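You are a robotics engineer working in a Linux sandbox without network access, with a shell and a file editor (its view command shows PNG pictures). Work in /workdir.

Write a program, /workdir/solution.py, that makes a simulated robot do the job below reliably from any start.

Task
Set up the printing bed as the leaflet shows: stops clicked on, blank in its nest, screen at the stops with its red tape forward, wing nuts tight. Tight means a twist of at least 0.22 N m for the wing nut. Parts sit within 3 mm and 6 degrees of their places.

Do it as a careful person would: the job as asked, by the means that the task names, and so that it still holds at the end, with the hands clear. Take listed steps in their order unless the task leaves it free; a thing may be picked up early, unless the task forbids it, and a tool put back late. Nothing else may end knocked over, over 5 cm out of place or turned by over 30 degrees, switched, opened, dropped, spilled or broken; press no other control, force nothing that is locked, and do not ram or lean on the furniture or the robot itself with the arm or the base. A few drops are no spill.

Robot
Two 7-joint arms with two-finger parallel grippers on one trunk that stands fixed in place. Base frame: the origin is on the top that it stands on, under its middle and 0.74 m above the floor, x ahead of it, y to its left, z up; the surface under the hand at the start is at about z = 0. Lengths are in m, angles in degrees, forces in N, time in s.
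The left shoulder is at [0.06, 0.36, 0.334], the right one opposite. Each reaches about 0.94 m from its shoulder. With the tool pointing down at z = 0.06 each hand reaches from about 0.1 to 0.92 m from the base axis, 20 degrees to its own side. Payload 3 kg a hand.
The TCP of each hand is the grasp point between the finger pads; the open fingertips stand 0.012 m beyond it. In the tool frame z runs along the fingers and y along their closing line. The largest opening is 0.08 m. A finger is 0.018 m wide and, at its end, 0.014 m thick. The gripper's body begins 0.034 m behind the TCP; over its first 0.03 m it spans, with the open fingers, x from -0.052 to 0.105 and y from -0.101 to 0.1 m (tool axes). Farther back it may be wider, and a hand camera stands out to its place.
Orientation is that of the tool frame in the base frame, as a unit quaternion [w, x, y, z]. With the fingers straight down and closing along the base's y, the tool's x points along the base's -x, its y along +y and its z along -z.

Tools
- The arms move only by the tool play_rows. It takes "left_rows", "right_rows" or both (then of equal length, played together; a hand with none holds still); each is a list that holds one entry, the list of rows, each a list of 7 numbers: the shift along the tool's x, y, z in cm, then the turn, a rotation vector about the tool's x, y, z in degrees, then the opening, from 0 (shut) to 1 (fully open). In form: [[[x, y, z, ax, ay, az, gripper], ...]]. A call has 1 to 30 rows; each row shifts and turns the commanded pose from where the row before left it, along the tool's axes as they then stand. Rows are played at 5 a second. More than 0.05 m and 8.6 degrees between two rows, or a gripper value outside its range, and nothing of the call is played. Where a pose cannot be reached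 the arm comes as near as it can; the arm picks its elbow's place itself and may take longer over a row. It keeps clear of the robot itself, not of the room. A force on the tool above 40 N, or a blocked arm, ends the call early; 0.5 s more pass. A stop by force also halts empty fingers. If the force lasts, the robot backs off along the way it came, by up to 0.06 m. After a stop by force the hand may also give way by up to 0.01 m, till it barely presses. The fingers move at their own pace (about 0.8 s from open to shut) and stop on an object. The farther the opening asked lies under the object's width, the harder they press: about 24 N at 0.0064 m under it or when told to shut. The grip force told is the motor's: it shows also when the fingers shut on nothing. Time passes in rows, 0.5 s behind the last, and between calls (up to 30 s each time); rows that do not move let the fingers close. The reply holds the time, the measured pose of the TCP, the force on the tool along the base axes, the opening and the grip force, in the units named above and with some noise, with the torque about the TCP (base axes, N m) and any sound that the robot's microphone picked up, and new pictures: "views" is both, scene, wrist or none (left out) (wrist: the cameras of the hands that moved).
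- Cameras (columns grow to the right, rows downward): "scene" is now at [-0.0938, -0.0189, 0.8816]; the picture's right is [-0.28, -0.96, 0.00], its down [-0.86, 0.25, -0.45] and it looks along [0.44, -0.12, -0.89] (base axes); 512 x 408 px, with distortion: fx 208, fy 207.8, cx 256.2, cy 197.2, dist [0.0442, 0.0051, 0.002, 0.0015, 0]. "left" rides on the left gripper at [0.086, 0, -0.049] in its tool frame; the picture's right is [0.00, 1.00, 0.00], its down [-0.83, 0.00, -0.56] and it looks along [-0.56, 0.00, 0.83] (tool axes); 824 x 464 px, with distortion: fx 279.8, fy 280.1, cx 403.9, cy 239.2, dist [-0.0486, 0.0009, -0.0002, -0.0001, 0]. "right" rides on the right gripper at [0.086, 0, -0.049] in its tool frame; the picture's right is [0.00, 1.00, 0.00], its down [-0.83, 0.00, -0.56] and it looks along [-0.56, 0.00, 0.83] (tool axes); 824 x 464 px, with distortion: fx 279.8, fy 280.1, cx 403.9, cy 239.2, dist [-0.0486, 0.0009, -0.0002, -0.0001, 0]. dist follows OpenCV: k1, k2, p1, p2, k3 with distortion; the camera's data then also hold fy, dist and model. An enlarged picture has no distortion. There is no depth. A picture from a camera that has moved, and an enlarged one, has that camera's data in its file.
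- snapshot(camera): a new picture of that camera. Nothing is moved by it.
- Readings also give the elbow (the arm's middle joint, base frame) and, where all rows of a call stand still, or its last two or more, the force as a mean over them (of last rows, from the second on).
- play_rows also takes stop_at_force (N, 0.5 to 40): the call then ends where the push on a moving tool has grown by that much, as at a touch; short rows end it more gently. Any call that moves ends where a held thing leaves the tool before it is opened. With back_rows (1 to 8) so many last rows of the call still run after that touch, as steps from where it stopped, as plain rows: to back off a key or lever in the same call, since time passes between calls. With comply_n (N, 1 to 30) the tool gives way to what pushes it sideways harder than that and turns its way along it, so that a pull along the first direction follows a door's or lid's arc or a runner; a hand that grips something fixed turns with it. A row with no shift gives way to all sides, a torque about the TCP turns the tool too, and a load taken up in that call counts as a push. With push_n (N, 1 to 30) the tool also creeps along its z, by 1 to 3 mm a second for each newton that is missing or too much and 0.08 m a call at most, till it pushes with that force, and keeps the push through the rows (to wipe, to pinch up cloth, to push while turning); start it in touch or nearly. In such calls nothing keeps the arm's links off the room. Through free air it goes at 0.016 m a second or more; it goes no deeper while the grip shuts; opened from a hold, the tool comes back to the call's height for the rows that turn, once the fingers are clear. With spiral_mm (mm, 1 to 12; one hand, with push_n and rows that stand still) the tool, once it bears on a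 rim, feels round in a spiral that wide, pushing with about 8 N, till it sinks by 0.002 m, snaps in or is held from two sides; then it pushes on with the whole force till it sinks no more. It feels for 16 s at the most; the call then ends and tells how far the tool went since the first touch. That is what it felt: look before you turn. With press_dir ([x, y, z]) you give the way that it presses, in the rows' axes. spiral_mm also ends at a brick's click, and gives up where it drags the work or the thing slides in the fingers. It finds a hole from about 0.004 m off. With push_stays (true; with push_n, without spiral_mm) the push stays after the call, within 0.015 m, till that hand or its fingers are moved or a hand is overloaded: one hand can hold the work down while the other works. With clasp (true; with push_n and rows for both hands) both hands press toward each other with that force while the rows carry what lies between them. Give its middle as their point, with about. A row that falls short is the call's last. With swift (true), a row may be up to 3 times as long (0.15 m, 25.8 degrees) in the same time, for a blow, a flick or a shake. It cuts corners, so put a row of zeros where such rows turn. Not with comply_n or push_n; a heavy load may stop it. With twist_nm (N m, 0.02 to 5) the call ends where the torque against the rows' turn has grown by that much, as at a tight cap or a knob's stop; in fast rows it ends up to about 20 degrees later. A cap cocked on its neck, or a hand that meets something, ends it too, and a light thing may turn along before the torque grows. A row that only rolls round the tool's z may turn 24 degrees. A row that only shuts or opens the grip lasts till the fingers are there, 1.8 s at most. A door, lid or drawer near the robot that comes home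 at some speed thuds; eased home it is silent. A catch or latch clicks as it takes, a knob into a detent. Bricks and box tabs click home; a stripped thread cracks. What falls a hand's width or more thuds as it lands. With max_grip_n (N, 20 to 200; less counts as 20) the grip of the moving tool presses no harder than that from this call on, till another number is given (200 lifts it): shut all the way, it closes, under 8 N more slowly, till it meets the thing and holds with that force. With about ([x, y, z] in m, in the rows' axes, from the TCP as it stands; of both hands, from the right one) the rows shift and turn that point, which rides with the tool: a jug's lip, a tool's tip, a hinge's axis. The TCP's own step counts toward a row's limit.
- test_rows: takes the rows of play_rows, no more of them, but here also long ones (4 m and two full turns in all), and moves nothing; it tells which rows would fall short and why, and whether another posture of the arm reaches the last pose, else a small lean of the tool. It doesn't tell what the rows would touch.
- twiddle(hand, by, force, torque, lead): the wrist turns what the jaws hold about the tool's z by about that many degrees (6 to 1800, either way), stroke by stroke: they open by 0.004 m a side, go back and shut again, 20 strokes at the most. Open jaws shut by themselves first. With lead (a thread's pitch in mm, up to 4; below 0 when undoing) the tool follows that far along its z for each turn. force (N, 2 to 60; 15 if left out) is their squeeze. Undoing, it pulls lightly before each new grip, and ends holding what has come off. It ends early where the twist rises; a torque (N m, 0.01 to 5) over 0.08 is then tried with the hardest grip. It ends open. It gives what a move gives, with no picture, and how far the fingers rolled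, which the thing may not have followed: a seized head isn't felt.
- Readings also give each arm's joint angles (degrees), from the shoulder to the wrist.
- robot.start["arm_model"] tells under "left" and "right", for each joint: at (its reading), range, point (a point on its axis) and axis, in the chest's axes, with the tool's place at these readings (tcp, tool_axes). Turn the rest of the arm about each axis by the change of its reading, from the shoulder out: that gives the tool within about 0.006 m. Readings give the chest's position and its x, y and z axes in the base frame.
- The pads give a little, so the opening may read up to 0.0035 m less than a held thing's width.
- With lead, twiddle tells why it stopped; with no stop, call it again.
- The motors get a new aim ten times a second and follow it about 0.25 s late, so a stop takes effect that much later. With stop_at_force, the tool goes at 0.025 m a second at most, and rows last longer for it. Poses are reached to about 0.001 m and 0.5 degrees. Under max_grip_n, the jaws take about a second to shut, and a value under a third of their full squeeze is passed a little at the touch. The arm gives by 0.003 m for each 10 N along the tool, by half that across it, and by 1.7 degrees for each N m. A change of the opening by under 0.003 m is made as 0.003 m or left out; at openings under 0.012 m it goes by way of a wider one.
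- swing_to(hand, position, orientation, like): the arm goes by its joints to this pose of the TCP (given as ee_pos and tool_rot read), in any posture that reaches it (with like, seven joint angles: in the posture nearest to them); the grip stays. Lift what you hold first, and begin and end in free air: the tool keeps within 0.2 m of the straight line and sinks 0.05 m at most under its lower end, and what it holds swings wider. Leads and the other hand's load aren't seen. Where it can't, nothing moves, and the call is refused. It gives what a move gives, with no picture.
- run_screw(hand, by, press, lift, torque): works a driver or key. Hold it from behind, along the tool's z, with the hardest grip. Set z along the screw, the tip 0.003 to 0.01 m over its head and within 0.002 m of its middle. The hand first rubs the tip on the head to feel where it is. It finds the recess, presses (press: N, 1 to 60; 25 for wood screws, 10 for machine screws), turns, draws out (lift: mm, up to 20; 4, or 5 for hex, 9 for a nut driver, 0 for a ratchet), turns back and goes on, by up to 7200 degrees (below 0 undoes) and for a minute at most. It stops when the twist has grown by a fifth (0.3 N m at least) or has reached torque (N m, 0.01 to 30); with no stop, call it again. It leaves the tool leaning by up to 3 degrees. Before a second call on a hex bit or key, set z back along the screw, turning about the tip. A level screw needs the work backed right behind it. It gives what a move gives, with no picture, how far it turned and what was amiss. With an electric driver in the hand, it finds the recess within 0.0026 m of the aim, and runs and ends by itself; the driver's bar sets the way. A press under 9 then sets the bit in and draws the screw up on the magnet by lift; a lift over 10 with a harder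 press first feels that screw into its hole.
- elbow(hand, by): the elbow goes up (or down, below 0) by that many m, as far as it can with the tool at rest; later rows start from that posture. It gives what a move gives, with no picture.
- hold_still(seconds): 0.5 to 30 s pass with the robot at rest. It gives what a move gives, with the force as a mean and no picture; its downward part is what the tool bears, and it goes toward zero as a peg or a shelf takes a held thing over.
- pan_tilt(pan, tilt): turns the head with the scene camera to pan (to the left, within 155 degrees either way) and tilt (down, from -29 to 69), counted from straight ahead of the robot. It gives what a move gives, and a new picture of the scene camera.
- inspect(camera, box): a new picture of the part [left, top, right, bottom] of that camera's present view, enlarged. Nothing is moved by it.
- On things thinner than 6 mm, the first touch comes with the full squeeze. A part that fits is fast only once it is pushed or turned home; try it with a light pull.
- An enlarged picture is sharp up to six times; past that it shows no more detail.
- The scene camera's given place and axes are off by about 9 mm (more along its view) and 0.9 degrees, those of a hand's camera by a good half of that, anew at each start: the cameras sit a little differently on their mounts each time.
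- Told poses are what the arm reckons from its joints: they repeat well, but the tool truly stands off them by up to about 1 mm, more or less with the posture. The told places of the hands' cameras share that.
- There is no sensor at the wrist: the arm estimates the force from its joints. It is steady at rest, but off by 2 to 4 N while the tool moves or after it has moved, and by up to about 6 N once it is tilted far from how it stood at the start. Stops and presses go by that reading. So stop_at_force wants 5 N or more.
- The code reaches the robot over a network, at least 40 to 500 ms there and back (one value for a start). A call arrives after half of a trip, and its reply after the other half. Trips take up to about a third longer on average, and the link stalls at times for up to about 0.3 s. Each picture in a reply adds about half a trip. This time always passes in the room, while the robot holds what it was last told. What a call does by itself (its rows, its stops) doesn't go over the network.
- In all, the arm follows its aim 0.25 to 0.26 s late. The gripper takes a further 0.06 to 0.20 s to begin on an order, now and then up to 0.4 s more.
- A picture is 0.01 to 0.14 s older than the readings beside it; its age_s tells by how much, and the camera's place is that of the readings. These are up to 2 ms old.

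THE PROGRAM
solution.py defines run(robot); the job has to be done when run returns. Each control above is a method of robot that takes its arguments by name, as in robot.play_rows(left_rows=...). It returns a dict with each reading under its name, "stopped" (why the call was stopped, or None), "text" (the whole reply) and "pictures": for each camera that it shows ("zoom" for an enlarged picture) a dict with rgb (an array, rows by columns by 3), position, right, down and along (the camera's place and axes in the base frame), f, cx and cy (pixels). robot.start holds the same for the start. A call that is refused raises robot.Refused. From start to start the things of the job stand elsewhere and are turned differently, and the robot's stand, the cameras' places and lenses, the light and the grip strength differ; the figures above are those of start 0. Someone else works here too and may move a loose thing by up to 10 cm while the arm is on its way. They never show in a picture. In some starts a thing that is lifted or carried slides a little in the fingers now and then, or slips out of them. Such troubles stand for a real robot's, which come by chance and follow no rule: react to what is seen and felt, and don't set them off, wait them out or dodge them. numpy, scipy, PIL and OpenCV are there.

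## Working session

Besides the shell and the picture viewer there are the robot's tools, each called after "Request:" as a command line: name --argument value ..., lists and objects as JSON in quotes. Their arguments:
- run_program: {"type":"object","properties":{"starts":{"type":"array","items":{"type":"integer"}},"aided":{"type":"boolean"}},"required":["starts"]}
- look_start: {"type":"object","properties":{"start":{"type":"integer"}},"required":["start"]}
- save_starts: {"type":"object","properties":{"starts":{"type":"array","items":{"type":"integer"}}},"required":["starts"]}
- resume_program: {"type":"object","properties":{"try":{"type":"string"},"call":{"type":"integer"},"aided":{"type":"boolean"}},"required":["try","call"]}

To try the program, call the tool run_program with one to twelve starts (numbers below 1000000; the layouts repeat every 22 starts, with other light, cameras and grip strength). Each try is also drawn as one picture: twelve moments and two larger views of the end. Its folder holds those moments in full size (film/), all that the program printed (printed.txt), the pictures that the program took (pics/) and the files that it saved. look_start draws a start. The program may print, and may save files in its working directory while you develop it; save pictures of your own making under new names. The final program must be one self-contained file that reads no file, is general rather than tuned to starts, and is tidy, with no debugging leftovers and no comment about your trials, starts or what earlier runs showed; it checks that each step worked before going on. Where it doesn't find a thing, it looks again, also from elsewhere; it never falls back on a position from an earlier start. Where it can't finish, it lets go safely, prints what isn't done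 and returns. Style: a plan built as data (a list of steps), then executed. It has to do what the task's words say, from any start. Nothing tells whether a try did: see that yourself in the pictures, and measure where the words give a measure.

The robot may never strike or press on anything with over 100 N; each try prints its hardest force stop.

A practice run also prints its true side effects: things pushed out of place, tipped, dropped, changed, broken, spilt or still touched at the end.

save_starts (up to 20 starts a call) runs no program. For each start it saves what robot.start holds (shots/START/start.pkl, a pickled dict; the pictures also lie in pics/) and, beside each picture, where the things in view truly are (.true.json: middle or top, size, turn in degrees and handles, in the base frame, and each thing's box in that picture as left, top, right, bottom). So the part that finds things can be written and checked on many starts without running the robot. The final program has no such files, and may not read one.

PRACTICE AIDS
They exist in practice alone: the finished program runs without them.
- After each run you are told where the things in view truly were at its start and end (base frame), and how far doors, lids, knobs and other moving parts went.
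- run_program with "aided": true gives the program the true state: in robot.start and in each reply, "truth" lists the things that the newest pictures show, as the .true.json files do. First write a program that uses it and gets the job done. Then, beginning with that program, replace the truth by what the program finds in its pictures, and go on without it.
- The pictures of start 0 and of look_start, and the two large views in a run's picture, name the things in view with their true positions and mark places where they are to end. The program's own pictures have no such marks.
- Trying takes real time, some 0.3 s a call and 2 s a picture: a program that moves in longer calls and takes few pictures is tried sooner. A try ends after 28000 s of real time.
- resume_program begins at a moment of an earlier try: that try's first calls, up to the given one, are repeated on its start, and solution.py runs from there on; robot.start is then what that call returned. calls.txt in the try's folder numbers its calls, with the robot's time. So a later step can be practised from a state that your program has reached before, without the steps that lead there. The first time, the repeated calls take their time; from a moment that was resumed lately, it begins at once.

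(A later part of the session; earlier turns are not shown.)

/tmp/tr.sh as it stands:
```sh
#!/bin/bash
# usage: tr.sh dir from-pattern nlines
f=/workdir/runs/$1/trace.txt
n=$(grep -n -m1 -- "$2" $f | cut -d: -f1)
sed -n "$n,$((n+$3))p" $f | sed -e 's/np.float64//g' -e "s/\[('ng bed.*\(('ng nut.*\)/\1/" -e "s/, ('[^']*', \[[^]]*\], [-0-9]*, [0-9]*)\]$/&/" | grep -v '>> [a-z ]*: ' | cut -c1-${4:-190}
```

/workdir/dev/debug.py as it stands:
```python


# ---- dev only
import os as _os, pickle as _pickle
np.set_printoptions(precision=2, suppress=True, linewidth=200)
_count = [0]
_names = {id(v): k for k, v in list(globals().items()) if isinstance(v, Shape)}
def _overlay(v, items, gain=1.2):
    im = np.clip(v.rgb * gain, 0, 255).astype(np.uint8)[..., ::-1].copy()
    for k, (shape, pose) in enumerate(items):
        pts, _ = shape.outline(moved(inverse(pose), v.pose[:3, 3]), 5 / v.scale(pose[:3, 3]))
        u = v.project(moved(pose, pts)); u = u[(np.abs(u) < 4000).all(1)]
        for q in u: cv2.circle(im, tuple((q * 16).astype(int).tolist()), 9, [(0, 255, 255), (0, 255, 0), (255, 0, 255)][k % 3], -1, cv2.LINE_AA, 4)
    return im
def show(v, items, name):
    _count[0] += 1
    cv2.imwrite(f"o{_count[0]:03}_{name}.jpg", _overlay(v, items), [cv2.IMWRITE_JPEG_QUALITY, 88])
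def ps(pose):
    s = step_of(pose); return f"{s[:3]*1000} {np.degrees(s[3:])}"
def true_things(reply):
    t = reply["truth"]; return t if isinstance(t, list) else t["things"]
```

```bash
cd /workdir; cat runs/033_start10/printed.txt; /tmp/tr.sh 033_start10 "done: screen" 110 200 | grep -v "recognise.*q0.[0-3]" | grep -v " swing "
```

```text
first strap: the right hand has lost its hold
first strap: the strap lies otherwise than it seemed
first wing nut: the wing nut lies otherwise than it seemed
first wing nut: the wing nut sits badly in the fingers
first wing nut: the wing nut lies otherwise than it seemed
first wing nut: the left hand has lost its hold
first wing nut: the left hand has lost its hold
first wing nut: the wing nut is not where it was
second wing nut: the left hand was held up
second wing nut: the left hand was held up
END real 2181
[ 365.2 #250]  ways strap/0(502.4,236.7,0.0 y-162.1) q0.75 20 {'rfit': (1.2), 'rshunt': (7.0), 'lfit': (1.2), 'lshunt': (7.1)}
[ 365.2 #250]  ways strap/0(124.1,214.4,-0.0 y-52.9) q0.68 20 {'rshunt': (9.7), 'lshunt': (16.7)}
[ 365.2 #250] TAKE right strap/0(502.4,236.7,0.0 y-162.1) q0.75 fit tool (502.4,236.7,14.0 y107.9 p0)
[ 377.9 #257]   recognise strap/0(502.4,236.1,0.0 y-162.0) q0.73
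[ 377.9 #257]   located strap/0(502.4,236.3,0.0 y-162.0) q0.76 [(' strap', [124, 213, 5], -53, 0), (' strap', [502, 236, 5], -162, 0)]
[ 380.4 #259]   located strap/0(502.3,236.3,0.0 y-162.1) q0.84 [(' strap', [124, 213, 5], -53, 0), (' strap', [502, 236, 5], -162, 0)]
[ 385.8 #262]   shut 23.4 (502.7,236.1,14.1 y107.7 p-0) F [ 0.7  0.3 -0.7]
[ 387.6 #263]   stopped play_rows stopped in row 5 (right hand): the held thing left the tool; the commanded pose is now the measured one
[ 387.6 #263] TROUBLE the right hand has lost its hold ('ng nut', [240, -265, 8], 62, 90)]
[ 392.5 #268]   recognise strap/1(503.4,236.8,0.0 y17.6) q0.66
[ 392.5 #268] RETRIEVED False strap/0(124.1,214.4,-0.0 y-52.9) q0.68 strap/1(503.4,236.8,0.0 y17.6) q0.66 [(' strap', [124, 213, 5], -53, 0), (' strap', [503, 237, 12], 108, 90)]
[ 392.5 #268]  ways strap/0(124.1,214.4,-0.0 y-52.9) q0.68 20 {'rshunt': (9.7), 'lshunt': (16.7)}
[ 392.5 #268]  ways strap/1(503.4,236.8,0.0 y17.6) q0.66 12 {'rright': (3.9), 'rshunt': (6.2), 'lright': (4.1), 'lshunt': (6.4)}
[ 392.5 #268] TAKE right strap/1(503.4,236.8,0.0 y17.6) q0.66 right tool (505.0,237.3,18.7 y17.6 p25)
[ 400.1 #272]   recognise strap/1(503.7,236.8,-0.0 y-162.4) q0.66
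[ 400.1 #272] TROUBLE the strap lies otherwise than it seemed ('ng nut', [240, -265, 8], 62, 90)]
[ 400.1 #272]  ways strap/0(124.1,214.4,-0.0 y-52.9) q0.68 20 {'rshunt': (9.7), 'lshunt': (16.7)}
[ 400.1 #272]  ways strap/1(504.0,236.9,0.0 y-162.4) q0.84 12 {'rright': (3.8), 'rshunt': (6.3), 'lright': (4.1), 'lshunt': (6.4)}
[ 400.1 #272] TAKE right strap/1(504.0,236.9,0.0 y-162.4) q0.84 right tool (505.7,237.5,18.7 y17.6 p25)
[ 404.3 #276]   recognise strap/1(503.7,236.8,0.0 y-162.4) q0.64
[ 404.3 #276]   located strap/1(504.0,236.9,0.0 y-162.4) q0.74 [(' strap', [124, 213, 5], -53, 0), (' strap', [503, 237, 12], 108, 90)]
[ 406.7 #278]   located strap/1(503.9,236.8,0.0 y-162.3) q0.85 [(' strap', [124, 213, 5], -53, 0), (' strap', [503, 237, 12], 108, 90)]
[ 412.0 #281]   shut 59.8 (505.6,237.3,18.2 y17.9 p25) F [ 0.  -1.  -1.3]
[ 414.2 #283]   held q0.92 w59.8 [ 0.64 -0.25  0.28] [ 0.1   1.04 -0.19] tilt 1.4
[ 414.2 #283] PUT DOWN
[ 414.2 #283]  route via [ -1   0   3 108  21 107  31]
[ 429.6 #290]   held q0.91 w59.7 [0.13 0.01 0.13] [ 0.71 -0.85  0.01] tilt 0.5
[ 440.3 #298]  put strap/0(461.6,-255.1,0.0 y150.5) q0.00 [(' strap', [124, 213, 5], -53, 0), (' strap', [463, -256, 5], -25, 180)]
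[ 440.3 #298]  ways strap/0(124.1,214.4,-0.0 y-52.9) q0.68 20 {'rshunt': (13.7), 'lshunt': (20.7)}
[ 440.3 #298]  ways strap/0(461.6,-255.1,0.0 y150.5) q0.00 20 {'rfit': (1.8), 'rshunt': (11.7), 'lfit': (1.1), 'lshunt': (11.0)}
[ 440.3 #298] TAKE left strap/0(461.6,-255.1,0.0 y150.5) q0.00 fit tool (461.6,-255.1,14.0 y-119.5 p0)
[ 451.5 #304]   recognise strap/0(462.5,-254.9,0.0 y155.3) q0.69
[ 451.5 #304]   located strap/0(462.4,-255.2,0.0 y155.2) q0.79 [(' strap', [124, 213, 5], -53, 0), (' strap', [463, -256, 5], -25, 180)]
[ 454.0 #306]   located strap/0(462.2,-255.7,0.0 y155.0) q0.87 [(' strap', [124, 213, 5], -53, 0), (' strap', [463, -256, 5], -25, 180)]
[ 459.6 #309]   shut 23.4 (462.0,-255.1,14.3 y-114.9 p-0) F [-2.2  0.6  0.3]
[ 461.6 #311]   held q0.51 w23.1 [-0.09 -0.06  1.64] [-0.55 -3.42 -1.19] tilt -3.7
[ 461.6 #311] PLACE first strap
[ 466.1 #315]   held q0.54 w23.1 [-0.26 -0.06  0.26] [ 0.06 -0.25 -0.1 ] tilt -3.9
[ 466.1 #316]   bed q0.73 b1.00 (380.4,-23.4,-0.9 y-171.4) [-0.68 -0.64 -0.9 ] [ 0.06 -0.17 -0.18]
[ 469.2 #319]   held q0.54 w23.1 [-0.16 -0.03  0.12] [-0.07  0.05  0.03] tilt -3.8
[ 469.2 #319]   bed q0.70 b0.92 (380.4,-23.6,-0.9 y-171.3) [-0.04  0.25 -0.91] [ 0.28 -0.1   0.14]
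[ 475.6 #323]   ease blocked [  1.2    0.1  -28.12] [-0.04  0.13 -0.49] F [-3.5  0.9  5.7]
[ 479.8 #324]   stopped play_rows stopped in row 2 (left hand): it sank and bears again, or is held from two sides; the commanded pose is now the measured one
[ 479.8 #324]    the left tool went since the first touch: [0.0001, -0.0014, -0.0256]
[ 479.8 #324]   lower True [-1.51  0.18 -2.19] [-0.34 -1.04 -0.12] F [-2.1  0.6 -0.3] [ 49  33   0 114  -3  35 -31]
[ 483.8 #329]   bed q0.64 b0.90 (380.3,-23.4,-0.8 y-171.3) [ 0.06 -0.19 -0.83] [ 0.22 -0.06 -0.02]
[ 483.8 #329]   confirm q0.85 [-0.02  1.2  -0.19] [-0.35  0.02 -0.46] [(' strap', [124, 213, 5], -53, 0), (' strap', [452, -92, 53], 8, 180)]
[ 483.8 #329]  ways strap/0(124.1,214.4,-0.0 y-52.9) q0.68 20 {'rshunt': (9.7), 'lshunt': (16.7)}
[ 483.8 #329] TAKE right strap/0(124.1,214.4,-0.0 y-52.9) q0.68 shunt tool (123.3,215.5,16.9 y127.1 p29)
[ 498.2 #336]   recognise strap/0(123.4,213.4,-0.0 y-52.8) q0.73
[ 498.2 #336]   located strap/0(123.1,213.7,-0.0 y-52.8) q0.87 [(' strap', [124, 213, 5], -53, 0), (' strap', [452, -92, 53], 8, 180)]
[ 500.6 #338]   located strap/0(123.6,213.4,0.0 y-52.8) q0.94 [(' strap', [124, 213, 5], -53, 0), (' strap', [452, -92, 53], 8, 180)]
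[ 506.2 #341]   shut 59.5 (122.8,214.1,17.3 y127.1 p29) F [-0.2 -0.6 -0.1]
[ 508.2 #343]   held q0.92 w59.5 [-0.23  0.3   0.09] [-0.03 -0.03  0.09] tilt -0.1
[ 508.2 #343] PUT DOWN
[ 508.2 #343]  route via [-35  21 118 126   3  43 -48]
[ 526.9 #350]   held q0.86 w59.5 [ 0.52  0.11 -0.4 ] [-0.1   0.06 -0.02] tilt -0.0
[ 537.2 #358]  put strap/0(460.0,-253.4,0.0 y-59.9) q0.00 [(' strap', [460, -253, 5], -60, 0), (' strap', [452, -92, 53], 8, 180)]
[ 537.2 #358]  ways strap/0(460.0,-253.4,0.0 y-59.9) q0.00 20 {'rfit': (4.6), 'rshunt': (11.7), 'lfit': (1.2), 'lshunt': (11.1)}
[ 537.2 #358] TAKE left strap/0(460.0,-253.4,0.0 y-59.9) q0.00 fit tool (460.0,-253.4,14.0 y30.1 p0)
[ 549.9 #364]   recognise strap/0(459.0,-253.1,-0.0 y-60.3) q0.82
[ 549.9 #364]   located strap/0(459.3,-252.9,0.0 y-60.3) q0.91 [(' strap', [460, -253, 5], -60, 0), (' strap', [452, -92, 53], 8, 180)]
[ 552.8 #366]   located strap/0(459.8,-252.6,0.0 y-60.3) q0.90 [(' strap', [460, -253, 5], -60, 0), (' strap', [452, -92, 53], 8, 180)]
[ 558.1 #369]   shut 23.4 (459.9,-252.9,14.2 y30.0 p0) F [-3.1 -0.1  0.6]
[ 560.0 #371]   held q0.94 w23.4 [ 0.72 -0.29  0.79] [-0.07  0.11 -0.04] tilt 0.3
[ 560.0 #371] PLACE second strap
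[ 566.0 #375]   held q0.96 w23.4 [ 0.18 -0.01  1.87] [ 0.   -0.82 -0.03] tilt -0.5
[ 566.0 #376]   bed q0.75 b1.00 (380.2,-23.4,-0.1 y-171.5) [ 0.11 -0.04 -0.12] [ 0.16 -0.25 -0.19]
[ 569.1 #379]   held q0.94 w23.4 [-0.16  0.    0.09] [ 0.02 -0.05  0.  ] tilt -0.5
[ 569.1 #379]   bed q0.68 b0.92 (380.4,-23.0,-0.4 y-171.5) [-0.2  -0.37 -0.39] [ 0.2  -0.32 -0.06]
[ 572.8 #382]   held q0.94 w23.4 [ 0.   -0.01 -0.01] [0.02 0.01 0.03] tilt -0.5
[ 572.8 #382]   bed q0.67 b0.91 (380.4,-23.2,-0.3 y-171.5) [-0.05  0.16 -0.3 ] [ 0.23 -0.32 -0.02]
[ 580.8 #387]   ease blocked [ -0.64   1.02 -25.96] [ 0.4  -0.24  0.17] F [-3.8  1.8  5.8]
[ 585.4 #388]   stopped play_rows stopped in row 2 (left hand): it sank and bears again, or is held from two sides; the commanded pose is now the measured one
[ 585.4 #388]    the left tool went since the first touch: [-0.0017, -0.0019, -0.0259]
[ 585.4 #388]   lower True [-2.47 -1.34  0.4 ] [-0.33 -0.21 -0.22] F [-2.4 -0.6  1. ] [ 56  27   4 128  -4  26 -19]
[ 589.5 #393]   bed q0.64 b0.90 (380.1,-23.7,-0.3 y-171.4) [ 0.42  0.46 -0.31] [-0.01 -0.11  0.1 ]
[ 589.5 #393]   confirm q0.88 [ 0.39  1.37 -0.61] [-0.17  0.06  0.25] [(' strap', [333, -111, 53], -171, 0), (' strap', [452, -92, 53], 8, 180)]
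[ 589.5 #393]  ways wing nut/1(98.4,-216.6,0.0 y-70.8) q0.68 59 {'rshunt': (21.3), 'lshunt': (14.7)}
[ 589.5 #393]  ways wing nut/1(239.4,-262.0,0.0 y-27.7) q0.56 59 {'rright': (9.6), 'rshunt': (13.6), 'lright': (4.9), 'lshunt': (8.1)}
[ 589.5 #393] TAKE left wing nut/1(239.4,-262.0,0.0 y-27.7) q0.56 right tool (241.8,-263.3,16.5 y-27.7 p-38)
[ 601.0 #398]   recognise wing nut/3(239.4,-264.5,0.0 y-27.9) q0.68
[ 601.0 #398]   located wing nut/1(239.4,-264.5,0.0 y-27.9) q0.64 [('ng nut', [98, -220, 8], 18, 90), ('ng nut', [240, -265, 8], 62, 90)]
[ 605.5 #400]   located wing nut/1(239.3,-264.6,0.0 y-28.7) q0.73 [('ng nut', [98, -220, 8], 18, 90), ('ng nut', [240, -265, 8], 62, 90)]
[ 613.8 #405]   shut 35.4 (241.6,-265.7,16.3 y-28.7 p-38) F [-1.1 -0.4  2.4]
```

```bash
cd /workdir; for s in 10 3 4; do echo == $s; grep -n -B7 -A3 -E "stopped (play|swing).*(force|N)" runs/033_start$s/trace.txt | grep -v "recognise" | sed -e 's/np.float64//g' -e "s/\[('ng bed.*\(('ng nut.*\)/\1/" | cut -c1-200 | grep -v '>> ' | head -36; done
```

```text
== 10
315-[ 749.0 #485]  swing left True (483.6,406.1,153.0 y-0.0 p0) [  1  -2  -8 152   0  30  -6] off plan 4.0
316-[ 753.0 #489]   stopped play_rows stopped in row 4 (left hand): the held thing left the tool; the commanded pose is now the measured one
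317-[ 753.0 #489] TROUBLE the left hand has lost its hold ('ng nut', [478, 407, 18], 29, 83)]
319-[ 754.9 #490] PUT DOWN
320-[ 761.0 #492]  swing left True (483.6,406.1,153.0 y-0.0 p0) [ -2  -1  -4 151   0  30  -6] off plan 0.0
321-[ 764.9 #497]   held q0.15 w3.2 [ 0. -0.  0.] [ 0.  0. -0.] tilt 0.1
322:[ 767.9 #498]   stopped play_rows stopped in row 2 (left hand): the force on the tool passed its limit at 41 N (the readings are from after the stop); the commanded
323-[ 770.0 #500]   ease blocked [ -0.54   0.1  -23.48] [-0.    0.11 -0.11] F [-6.1  0.4 14.9]
324-[ 775.4 #503]  put wing nut/2(481.7,406.3,0.0 y-0.2) q0.00 [('ng nut', [98, -220, 8], 18, 90), ('ng nut', [457, 407, 11], -1, 0)]
325-[ 775.4 #503]  ways wing nut/1(98.4,-216.6,0.0 y-70.8) q0.68 59 {'rshunt': (33.3), 'lshunt': (26.7)}
== 3
312-[ 965.0 #626] TAKE right wing nut/1(225.0,-489.8,0.0 y51.0) q0.52 shunt tool (225.4,-492.7,16.3 y-39.0 p-45)
313-[ 967.9 #627]  route via [  28  -17    9  127    3   70 -102]
314-[ 970.0 #628]  swing right True (422.2,-70.3,400.0 y138.7 p0) [  30  -17    8  127    3   70 -102] off plan 1.0
315-[ 974.1 #629]  swing right True (245.7,-509.1,156.3 y-39.0 p-45) [ 61  29 -96 153  23  81 -23] off plan 1.0
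317-[ 976.1 #632]   located wing nut/1(226.1,-490.4,0.0 y50.8) q0.57 [('ng nut', [421, -70, 68], 169, 0), ('ng nut', [226, -490, 8], 141, 90)]
318-[ 979.8 #634]   located wing nut/1(226.1,-490.3,0.0 y51.0) q0.64 [('ng nut', [421, -70, 68], 169, 0), ('ng nut', [226, -490, 8], 141, 90)]
319:[ 988.5 #639]   stopped play_rows stopped in row 1 (right hand): the force on the tool passed its limit at 40 N (the readings are from after the stop); the commande
320-[ 988.5 #639]   shut 11.7 (225.1,-494.6,18.3 y-39.0 p-45) F [-0.7  2.   2.7]
321-[ 989.8 #640]   shut 11.7 (225.1,-494.6,18.3 y-39.0 p-45) F [-0.9  1.8  2.6]
322-[ 991.8 #642]   held q0.69 w11.7 [-1.32  1.2   2.23] [-1.41 -0.98 -2.7 ] tilt -1.0
== 4
111-[ 215.5 #150]  ways stop/0(344.1,62.8,0.0 y-0.0) q0.87 84 {'rfit': (0.4), 'rshunt': (6.9), 'lfit': (1.3), 'lshunt': (7.8)}
112-[ 215.5 #150] TAKE right stop/0(344.1,62.8,0.0 y-0.0) q0.87 fit tool (344.1,62.8,19.5 y90.0 p0)
113-[ 222.7 #152]  swing right True (344.1,62.8,159.5 y90.0 p0) [ 51   9   5 136  -1  35 -33] off plan 1.0
115-[ 224.5 #155]   located stop/0(343.4,64.0,0.0 y-0.0) q0.90 [('r stop', [343, 65, 10], 165, 0), ('r stop', [366, -217, 31], 85, 0), ('r stop', [444, -177, 31], -81, 0)]
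116-[ 226.8 #157]   located stop/0(343.1,64.0,0.0 y-0.0) q0.91 [('r stop', [343, 65, 10], 165, 0), ('r stop', [366, -217, 31], 85, 0), ('r stop', [444, -177, 31], -81, 0)]
117:[ 232.0 #160]   stopped play_rows stopped in row 2 (right hand): the force on the tool passed its limit at 40 N (the readings are from after the stop); the commande
118-[ 232.0 #160]   shut 16.4 (343.6,64.0,20.3 y89.9 p-0) F [-1.7 -1.2  6.9]
119-[ 233.2 #161]   shut 16.4 (343.6,64.1,20.3 y90.0 p-0) F [-1.4 -1.2  6.6]
120-[ 234.9 #163]   held q0.83 w16.4 [-1.11 -0.69  1.09] [ 0.95 -1.44 -0.01] tilt -1.4
```

```bash
cd /workdir; /tmp/tr.sh 033_start10 "done: first wing nut" 40 200 | grep -v "recognise.*q0.[0-3]"; /tmp/tr.sh 033_start17 "PLACE second strap" 30 200 | grep -v "recognise.*q0.[0-3]" | grep -v swing
```

```text
[1066.2 #720]  ways wing nut/1(98.4,-216.6,0.0 y-70.8) q0.68 59 {'rshunt': (21.3), 'lshunt': (14.8)}
[1066.2 #720] TAKE left wing nut/1(98.4,-216.6,0.0 y-70.8) q0.68 shunt tool (99.8,-220.8,15.4 y-70.8 p15)
[1069.3 #722] REFUSED swing_to it found no way there; nothing moved
[1069.3 #722]  swing left False (96.9,-212.5,155.4 y-70.8 p15) [  14   25   37  116  -22   46 -116] off plan 152.0
[1072.6 #723]  swing left True (282.7,-183.3,155.7 y-125.2 p1) [ 39  21  29 124 -25  33 -40] off plan 1.0
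[1072.6 #724] REFUSED swing_to it found no way there; nothing moved
[1072.6 #724]  swing left False (96.9,-212.5,155.4 y-70.8 p15) [ 39  21  29 124 -25  33 -40] off plan 75.0
[1074.9 #725]  swing left True (190.8,-206.0,154.0 y-97.5 p8) [ 52  19  25 128 -26  26  -1] off plan 2.0
[1074.9 #726] REFUSED swing_to it found no way there; nothing moved
[1074.9 #726]  swing left False (96.9,-212.5,155.4 y-70.8 p15) [ 52  19  25 128 -26  26  -1] off plan 37.0
[1076.8 #727]  swing left True (143.9,-211.3,154.3 y-84.0 p12) [ 58  18  22 130 -27  23  18] off plan 2.0
[1076.8 #728] REFUSED swing_to it found no way there; nothing moved
[1076.8 #728]  swing left False (96.9,-212.5,155.4 y-70.8 p15) [ 58  18  22 130 -27  23  18] off plan 18.0
[1080.7 #732]   recognise wing nut/1(97.1,-219.1,0.0 y-72.3) q0.57
[1080.7 #732]   located wing nut/1(97.3,-219.0,0.0 y-71.4) q0.62 [('ng nut', [98, -220, 8], 18, 90), ('ng nut', [452, -91, 68], -148, 0)]
[1085.0 #733]    left hand out of reach, approached as far as the arm can: row 4 (row 4: the arm would meet the robot's body; short by 0.024 m and 0.0 degrees)
[1085.0 #733] TROUBLE the left hand was held up ('ng nut', [452, -91, 68], -148, 0)]
[1085.0 #733]  ways wing nut/1(97.3,-219.0,0.0 y-71.4) q0.62 59 {'rshunt': (21.7), 'lshunt': (15.5)}
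[1085.0 #733] TAKE left wing nut/1(97.3,-219.0,0.0 y-71.4) q0.62 shunt tool (96.4,-220.0,16.4 y-131.4 p29)
[1087.4 #734]    left hand out of reach, approached as far as the arm can: row 4 (row 4: the arm would meet the other arm; short by 0.013 m and 0.0 degrees)
[1090.7 #735]  swing left True (107.5,-207.4,156.4 y-131.4 p29) [ 18  33  60 136 -14  12 -47] off plan 0.0
[1092.3 #738]   recognise wing nut/1(97.4,-219.4,0.0 y-71.0) q0.59
[1092.3 #738]   located wing nut/1(97.6,-219.2,0.0 y-71.2) q0.61 [('ng nut', [98, -220, 8], 18, 90), ('ng nut', [452, -91, 68], -148, 0)]
[1096.5 #740]   located wing nut/1(97.7,-219.2,0.0 y-71.6) q0.74 [('ng nut', [98, -220, 8], 18, 90), ('ng nut', [452, -91, 68], -148, 0)]
[1105.3 #745]   shut 15.1 (97.4,-219.9,16.9 y-131.4 p29) F [-2.9 -0.1  3.1]
[1107.4 #747]   held q0.34 w15.1 [-1.29 -0.64 -3.48] [-5.06  9.86  1.16] tilt 9.7
[1107.4 #747] PUT DOWN
[1107.4 #747]  route via [-27  22 113 125   1  45 -48]
[1107.4 #748] REFUSED swing_to it found no way there; nothing moved
[1107.4 #748]  swing left False (109.5,-205.6,400.0 y-131.7 p29) [ 15  32  64 136 -14  14 -47] off plan 49.0
[1107.4 #749] REFUSED swing_to it found no way there; nothing moved
[1107.4 #749]  swing left False (124.9,-220.9,297.5 y-130.4 p30) [ 15  32  64 136 -14  14 -47] off plan 24.0
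[1115.2 #750]  swing left True (120.1,-218.1,235.1 y-130.7 p30) [  4  30  76 133 -10  22 -47] off plan 0.0
[1115.2 #751] REFUSED swing_to it found no way there; nothing moved
[1115.2 #751]  swing left False (124.9,-220.9,297.5 y-130.4 p30) [  4  30  76 133 -10  22 -47] off plan 12.0
[1116.7 #752]    left hand out of reach, approached as far as the arm can: row 1 (row 1: the arm would meet the other arm; short by 0.013 m and 0.0 degrees)
[1116.7 #752] TROUBLE the left hand was held up ('ng nut', [452, -91, 68], -148, 0)]
[1118.6 #753] PUT DOWN
[ 420.7 #308] PLACE second strap
[ 426.1 #312]   held q0.97 w22.9 [ 0.02 -0.03  2.67] [ 0.03 -0.56  0.02] tilt -0.8
[ 426.1 #313]   bed q0.62 b1.00 (348.1,-98.5,-0.6 y17.6) [ 1.87  1.84 -0.62] [0.21 0.32 0.53]
[ 429.4 #316]   held q0.93 w22.9 [-0.19  0.02  0.09] [ 0.06 -0.05 -0.04] tilt -0.8
[ 429.4 #316]   bed q0.68 b0.92 (348.1,-98.6,-0.8 y17.5) [-0.06 -0.08 -0.82] [ 0.43  0.4  -0.02]
[ 436.0 #320]   ease blocked [  0.09   1.25 -26.93] [-0.03  0.31  0.02] F [-0.4 -1.6  4.4]
[ 447.5 #321]   stopped play_rows stopped in row 2 (right hand): it sank and bears again, or is held from two sides; the commanded pose is now the measured one
[ 447.5 #321]    the right tool went since the first touch: [-0.0008, -0.0008, -0.0002]
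[ 447.5 #321]   lower True [ 0.42  2.16 -1.03] [0.2 0.1 1. ] F [-0.3 -0.4  1. ] [ 37  20   9 141 -10  21 -52]
[ 451.3 #326]   bed q0.63 b0.90 (348.2,-98.4,-1.1 y17.4) [ 0.08  0.1  -1.13] [ 0.36  0.46 -0.14]
[ 451.3 #326] TROUBLE the strap does not sit right ('ng nut', [255, -324, 8], 142, 90)]
[ 451.3 #326]   confirm q0.87 [-2.09 -0.3   0.76] [-0.49 -0.3  -0.72] [(' strap', [381, -8, 53], 16, 0), (' strap', [267, -42, 53], 17, 0)]
[ 451.3 #326]  ways strap/0(380.7,-7.1,47.2 y16.7) q0.00 20 {'rfit': (1.3), 'rshunt': (6.8), 'lfit': (1.4), 'lshunt': (6.7)}
[ 451.3 #326] TAKE right strap/0(380.7,-7.1,47.2 y16.7) q0.00 fit tool (380.7,-7.1,61.2 y106.7 p0)
[ 459.3 #331]   recognise strap/0(381.0,-7.2,47.2 y16.7) q0.81
[ 459.3 #331]   located strap/0(380.9,-7.1,47.2 y16.7) q0.83 [(' strap', [381, -8, 53], 16, 0), (' strap', [267, -42, 53], 17, 0)]
[ 461.6 #333]   located strap/0(380.7,-7.0,47.2 y16.7) q0.87 [(' strap', [381, -8, 53], 16, 0), (' strap', [267, -42, 53], 17, 0)]
[ 466.8 #336]   shut 23.2 (381.3,-7.3,61.7 y106.4 p0) F [-0.5  0.1  1.3]
[ 481.4 #351]   held q0.95 w23.2 [ 0.36 -0.33 -0.53] [ 0.15  0.02 -0.13] tilt 0.1
[ 481.4 #351] PLACE second strap
[ 484.7 #355]   held q0.95 w23.2 [-0.04 -0.02  0.02] [-0.11  0.02 -0.  ] tilt 0.1
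[ 484.7 #356]   bed q0.61 b1.00 (348.4,-98.8,-0.8 y17.5) [ 0.09 -0.44 -0.81] [0.21 0.33 0.09]
[ 487.5 #359]   held q0.91 w23.2 [-0.13 -0.    0.06] [ 0.03 -0.07  0.02] tilt 0.1
[ 487.5 #359]   bed q0.70 b0.92 (348.3,-98.8,-0.7 y17.5) [-0.03  0.02 -0.73] [0.44 0.4  0.06]
[ 493.9 #363]   ease blocked [ -1.1   -0.07 -27.13] [ 0.01  0.49 -0.13] F [-2.1 -1.   6. ]
[ 499.8 #364]   stopped play_rows stopped in row 2 (right hand): it sank and bears again, or is held from two sides; the commanded pose is now the measured one
[ 499.8 #364]    the right tool went since the first touch: [-0.0021, -0.0002, -0.0258]
```

```bash
cd /workdir; cat dbuild.sh; cat dev/x_turn.py | head -30; grep -h "  test" runs/03*/trace.txt runs/02[5-9]*/trace.txt | cut -c1-330 | head -12
```

```text
#!/bin/bash
cd /workdir; cat src/*.py dev/debug.py dev/trace.py "$@" > solution.py; python3 -m py_compile solution.py

# ---- dev only: exercise turning a stop over
del PLAN[1:]
def _mark(r, b):
    stops = b.spares(STOPS)
    for t in stops: b.loose.remove(t); b.loose.append(Thing(STOPS, STOP_ON_HEAD, t.frame, t.quality))
after(Bench, 'survey', _mark)
[ 554.8 #411]   test left hand would fall short: row 2 (row 2: joint 7 at its end (1 is at the shoulder); short by 0.001 m and 12.0 degrees; another posture of the arm reaches the last pose)
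[ 753.7 #685]   test left hand would fall short: row 1, 2 (row 1: the arm would meet the robot's body; short by 0.031 m and 0.0 degrees; no clear posture reaches the last pose from here; it does with the tool turned by [-8.0, 12.0, 5.0] degrees about the base axes)
[ 755.2 #687]   test left hand would fall short: row 1, 2 (row 1: the arm would meet the robot's body; short by 0.031 m and 0.0 degrees; no clear posture reaches the last pose from here; it does with the tool turned by [-8.0, 12.0, 5.0] degrees about the base axes)
[ 773.5 #698]   test left hand would fall short: row 1, 2 (row 1: the arm would meet the robot's body; short by 0.028 m and 0.0 degrees; no clear posture reaches the last pose from here; it does with the tool turned by [-8.0, 12.0, 5.0] degrees about the base axes)
[ 759.1 #571]   test left hand would fall short: row 1, 2 (row 1: the arm would meet the robot's body; short by 0.009 m and 0.0 degrees; another posture of the arm reaches the last pose)
[ 527.5 #351]   test left hand would fall short: row 1, 2 (row 1: the arm would meet the robot's body; short by 0.03 m and 0.0 degrees; no clear posture reaches the last pose from here; it does with the tool turned by [-13.0, -5.0, 5.0] degrees about the base axes)
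[ 587.9 #378]   test left hand would fall short: row 1, 2 (row 1: the arm would meet the robot's body; short by 0.03 m and 0.0 degrees; no clear posture reaches the last pose from here; it does with the tool turned by [-13.0, -5.0, 5.0] degrees about the base axes)
[ 591.0 #380]   test left hand would fall short: row 1, 2 (row 1: the arm would meet the robot's body; short by 0.032 m and 0.0 degrees; no clear posture reaches the last pose from here; it does with the tool turned by [-14.0, 2.0, 5.0] degrees about the base axes)
[  48.0 #28]   test left hand would fall short: row 2 (row 2: joint 5, 7 at its end (1 is at the shoulder); short by 0.001 m and 31.0 degrees; another posture of the arm reaches the last pose)
```

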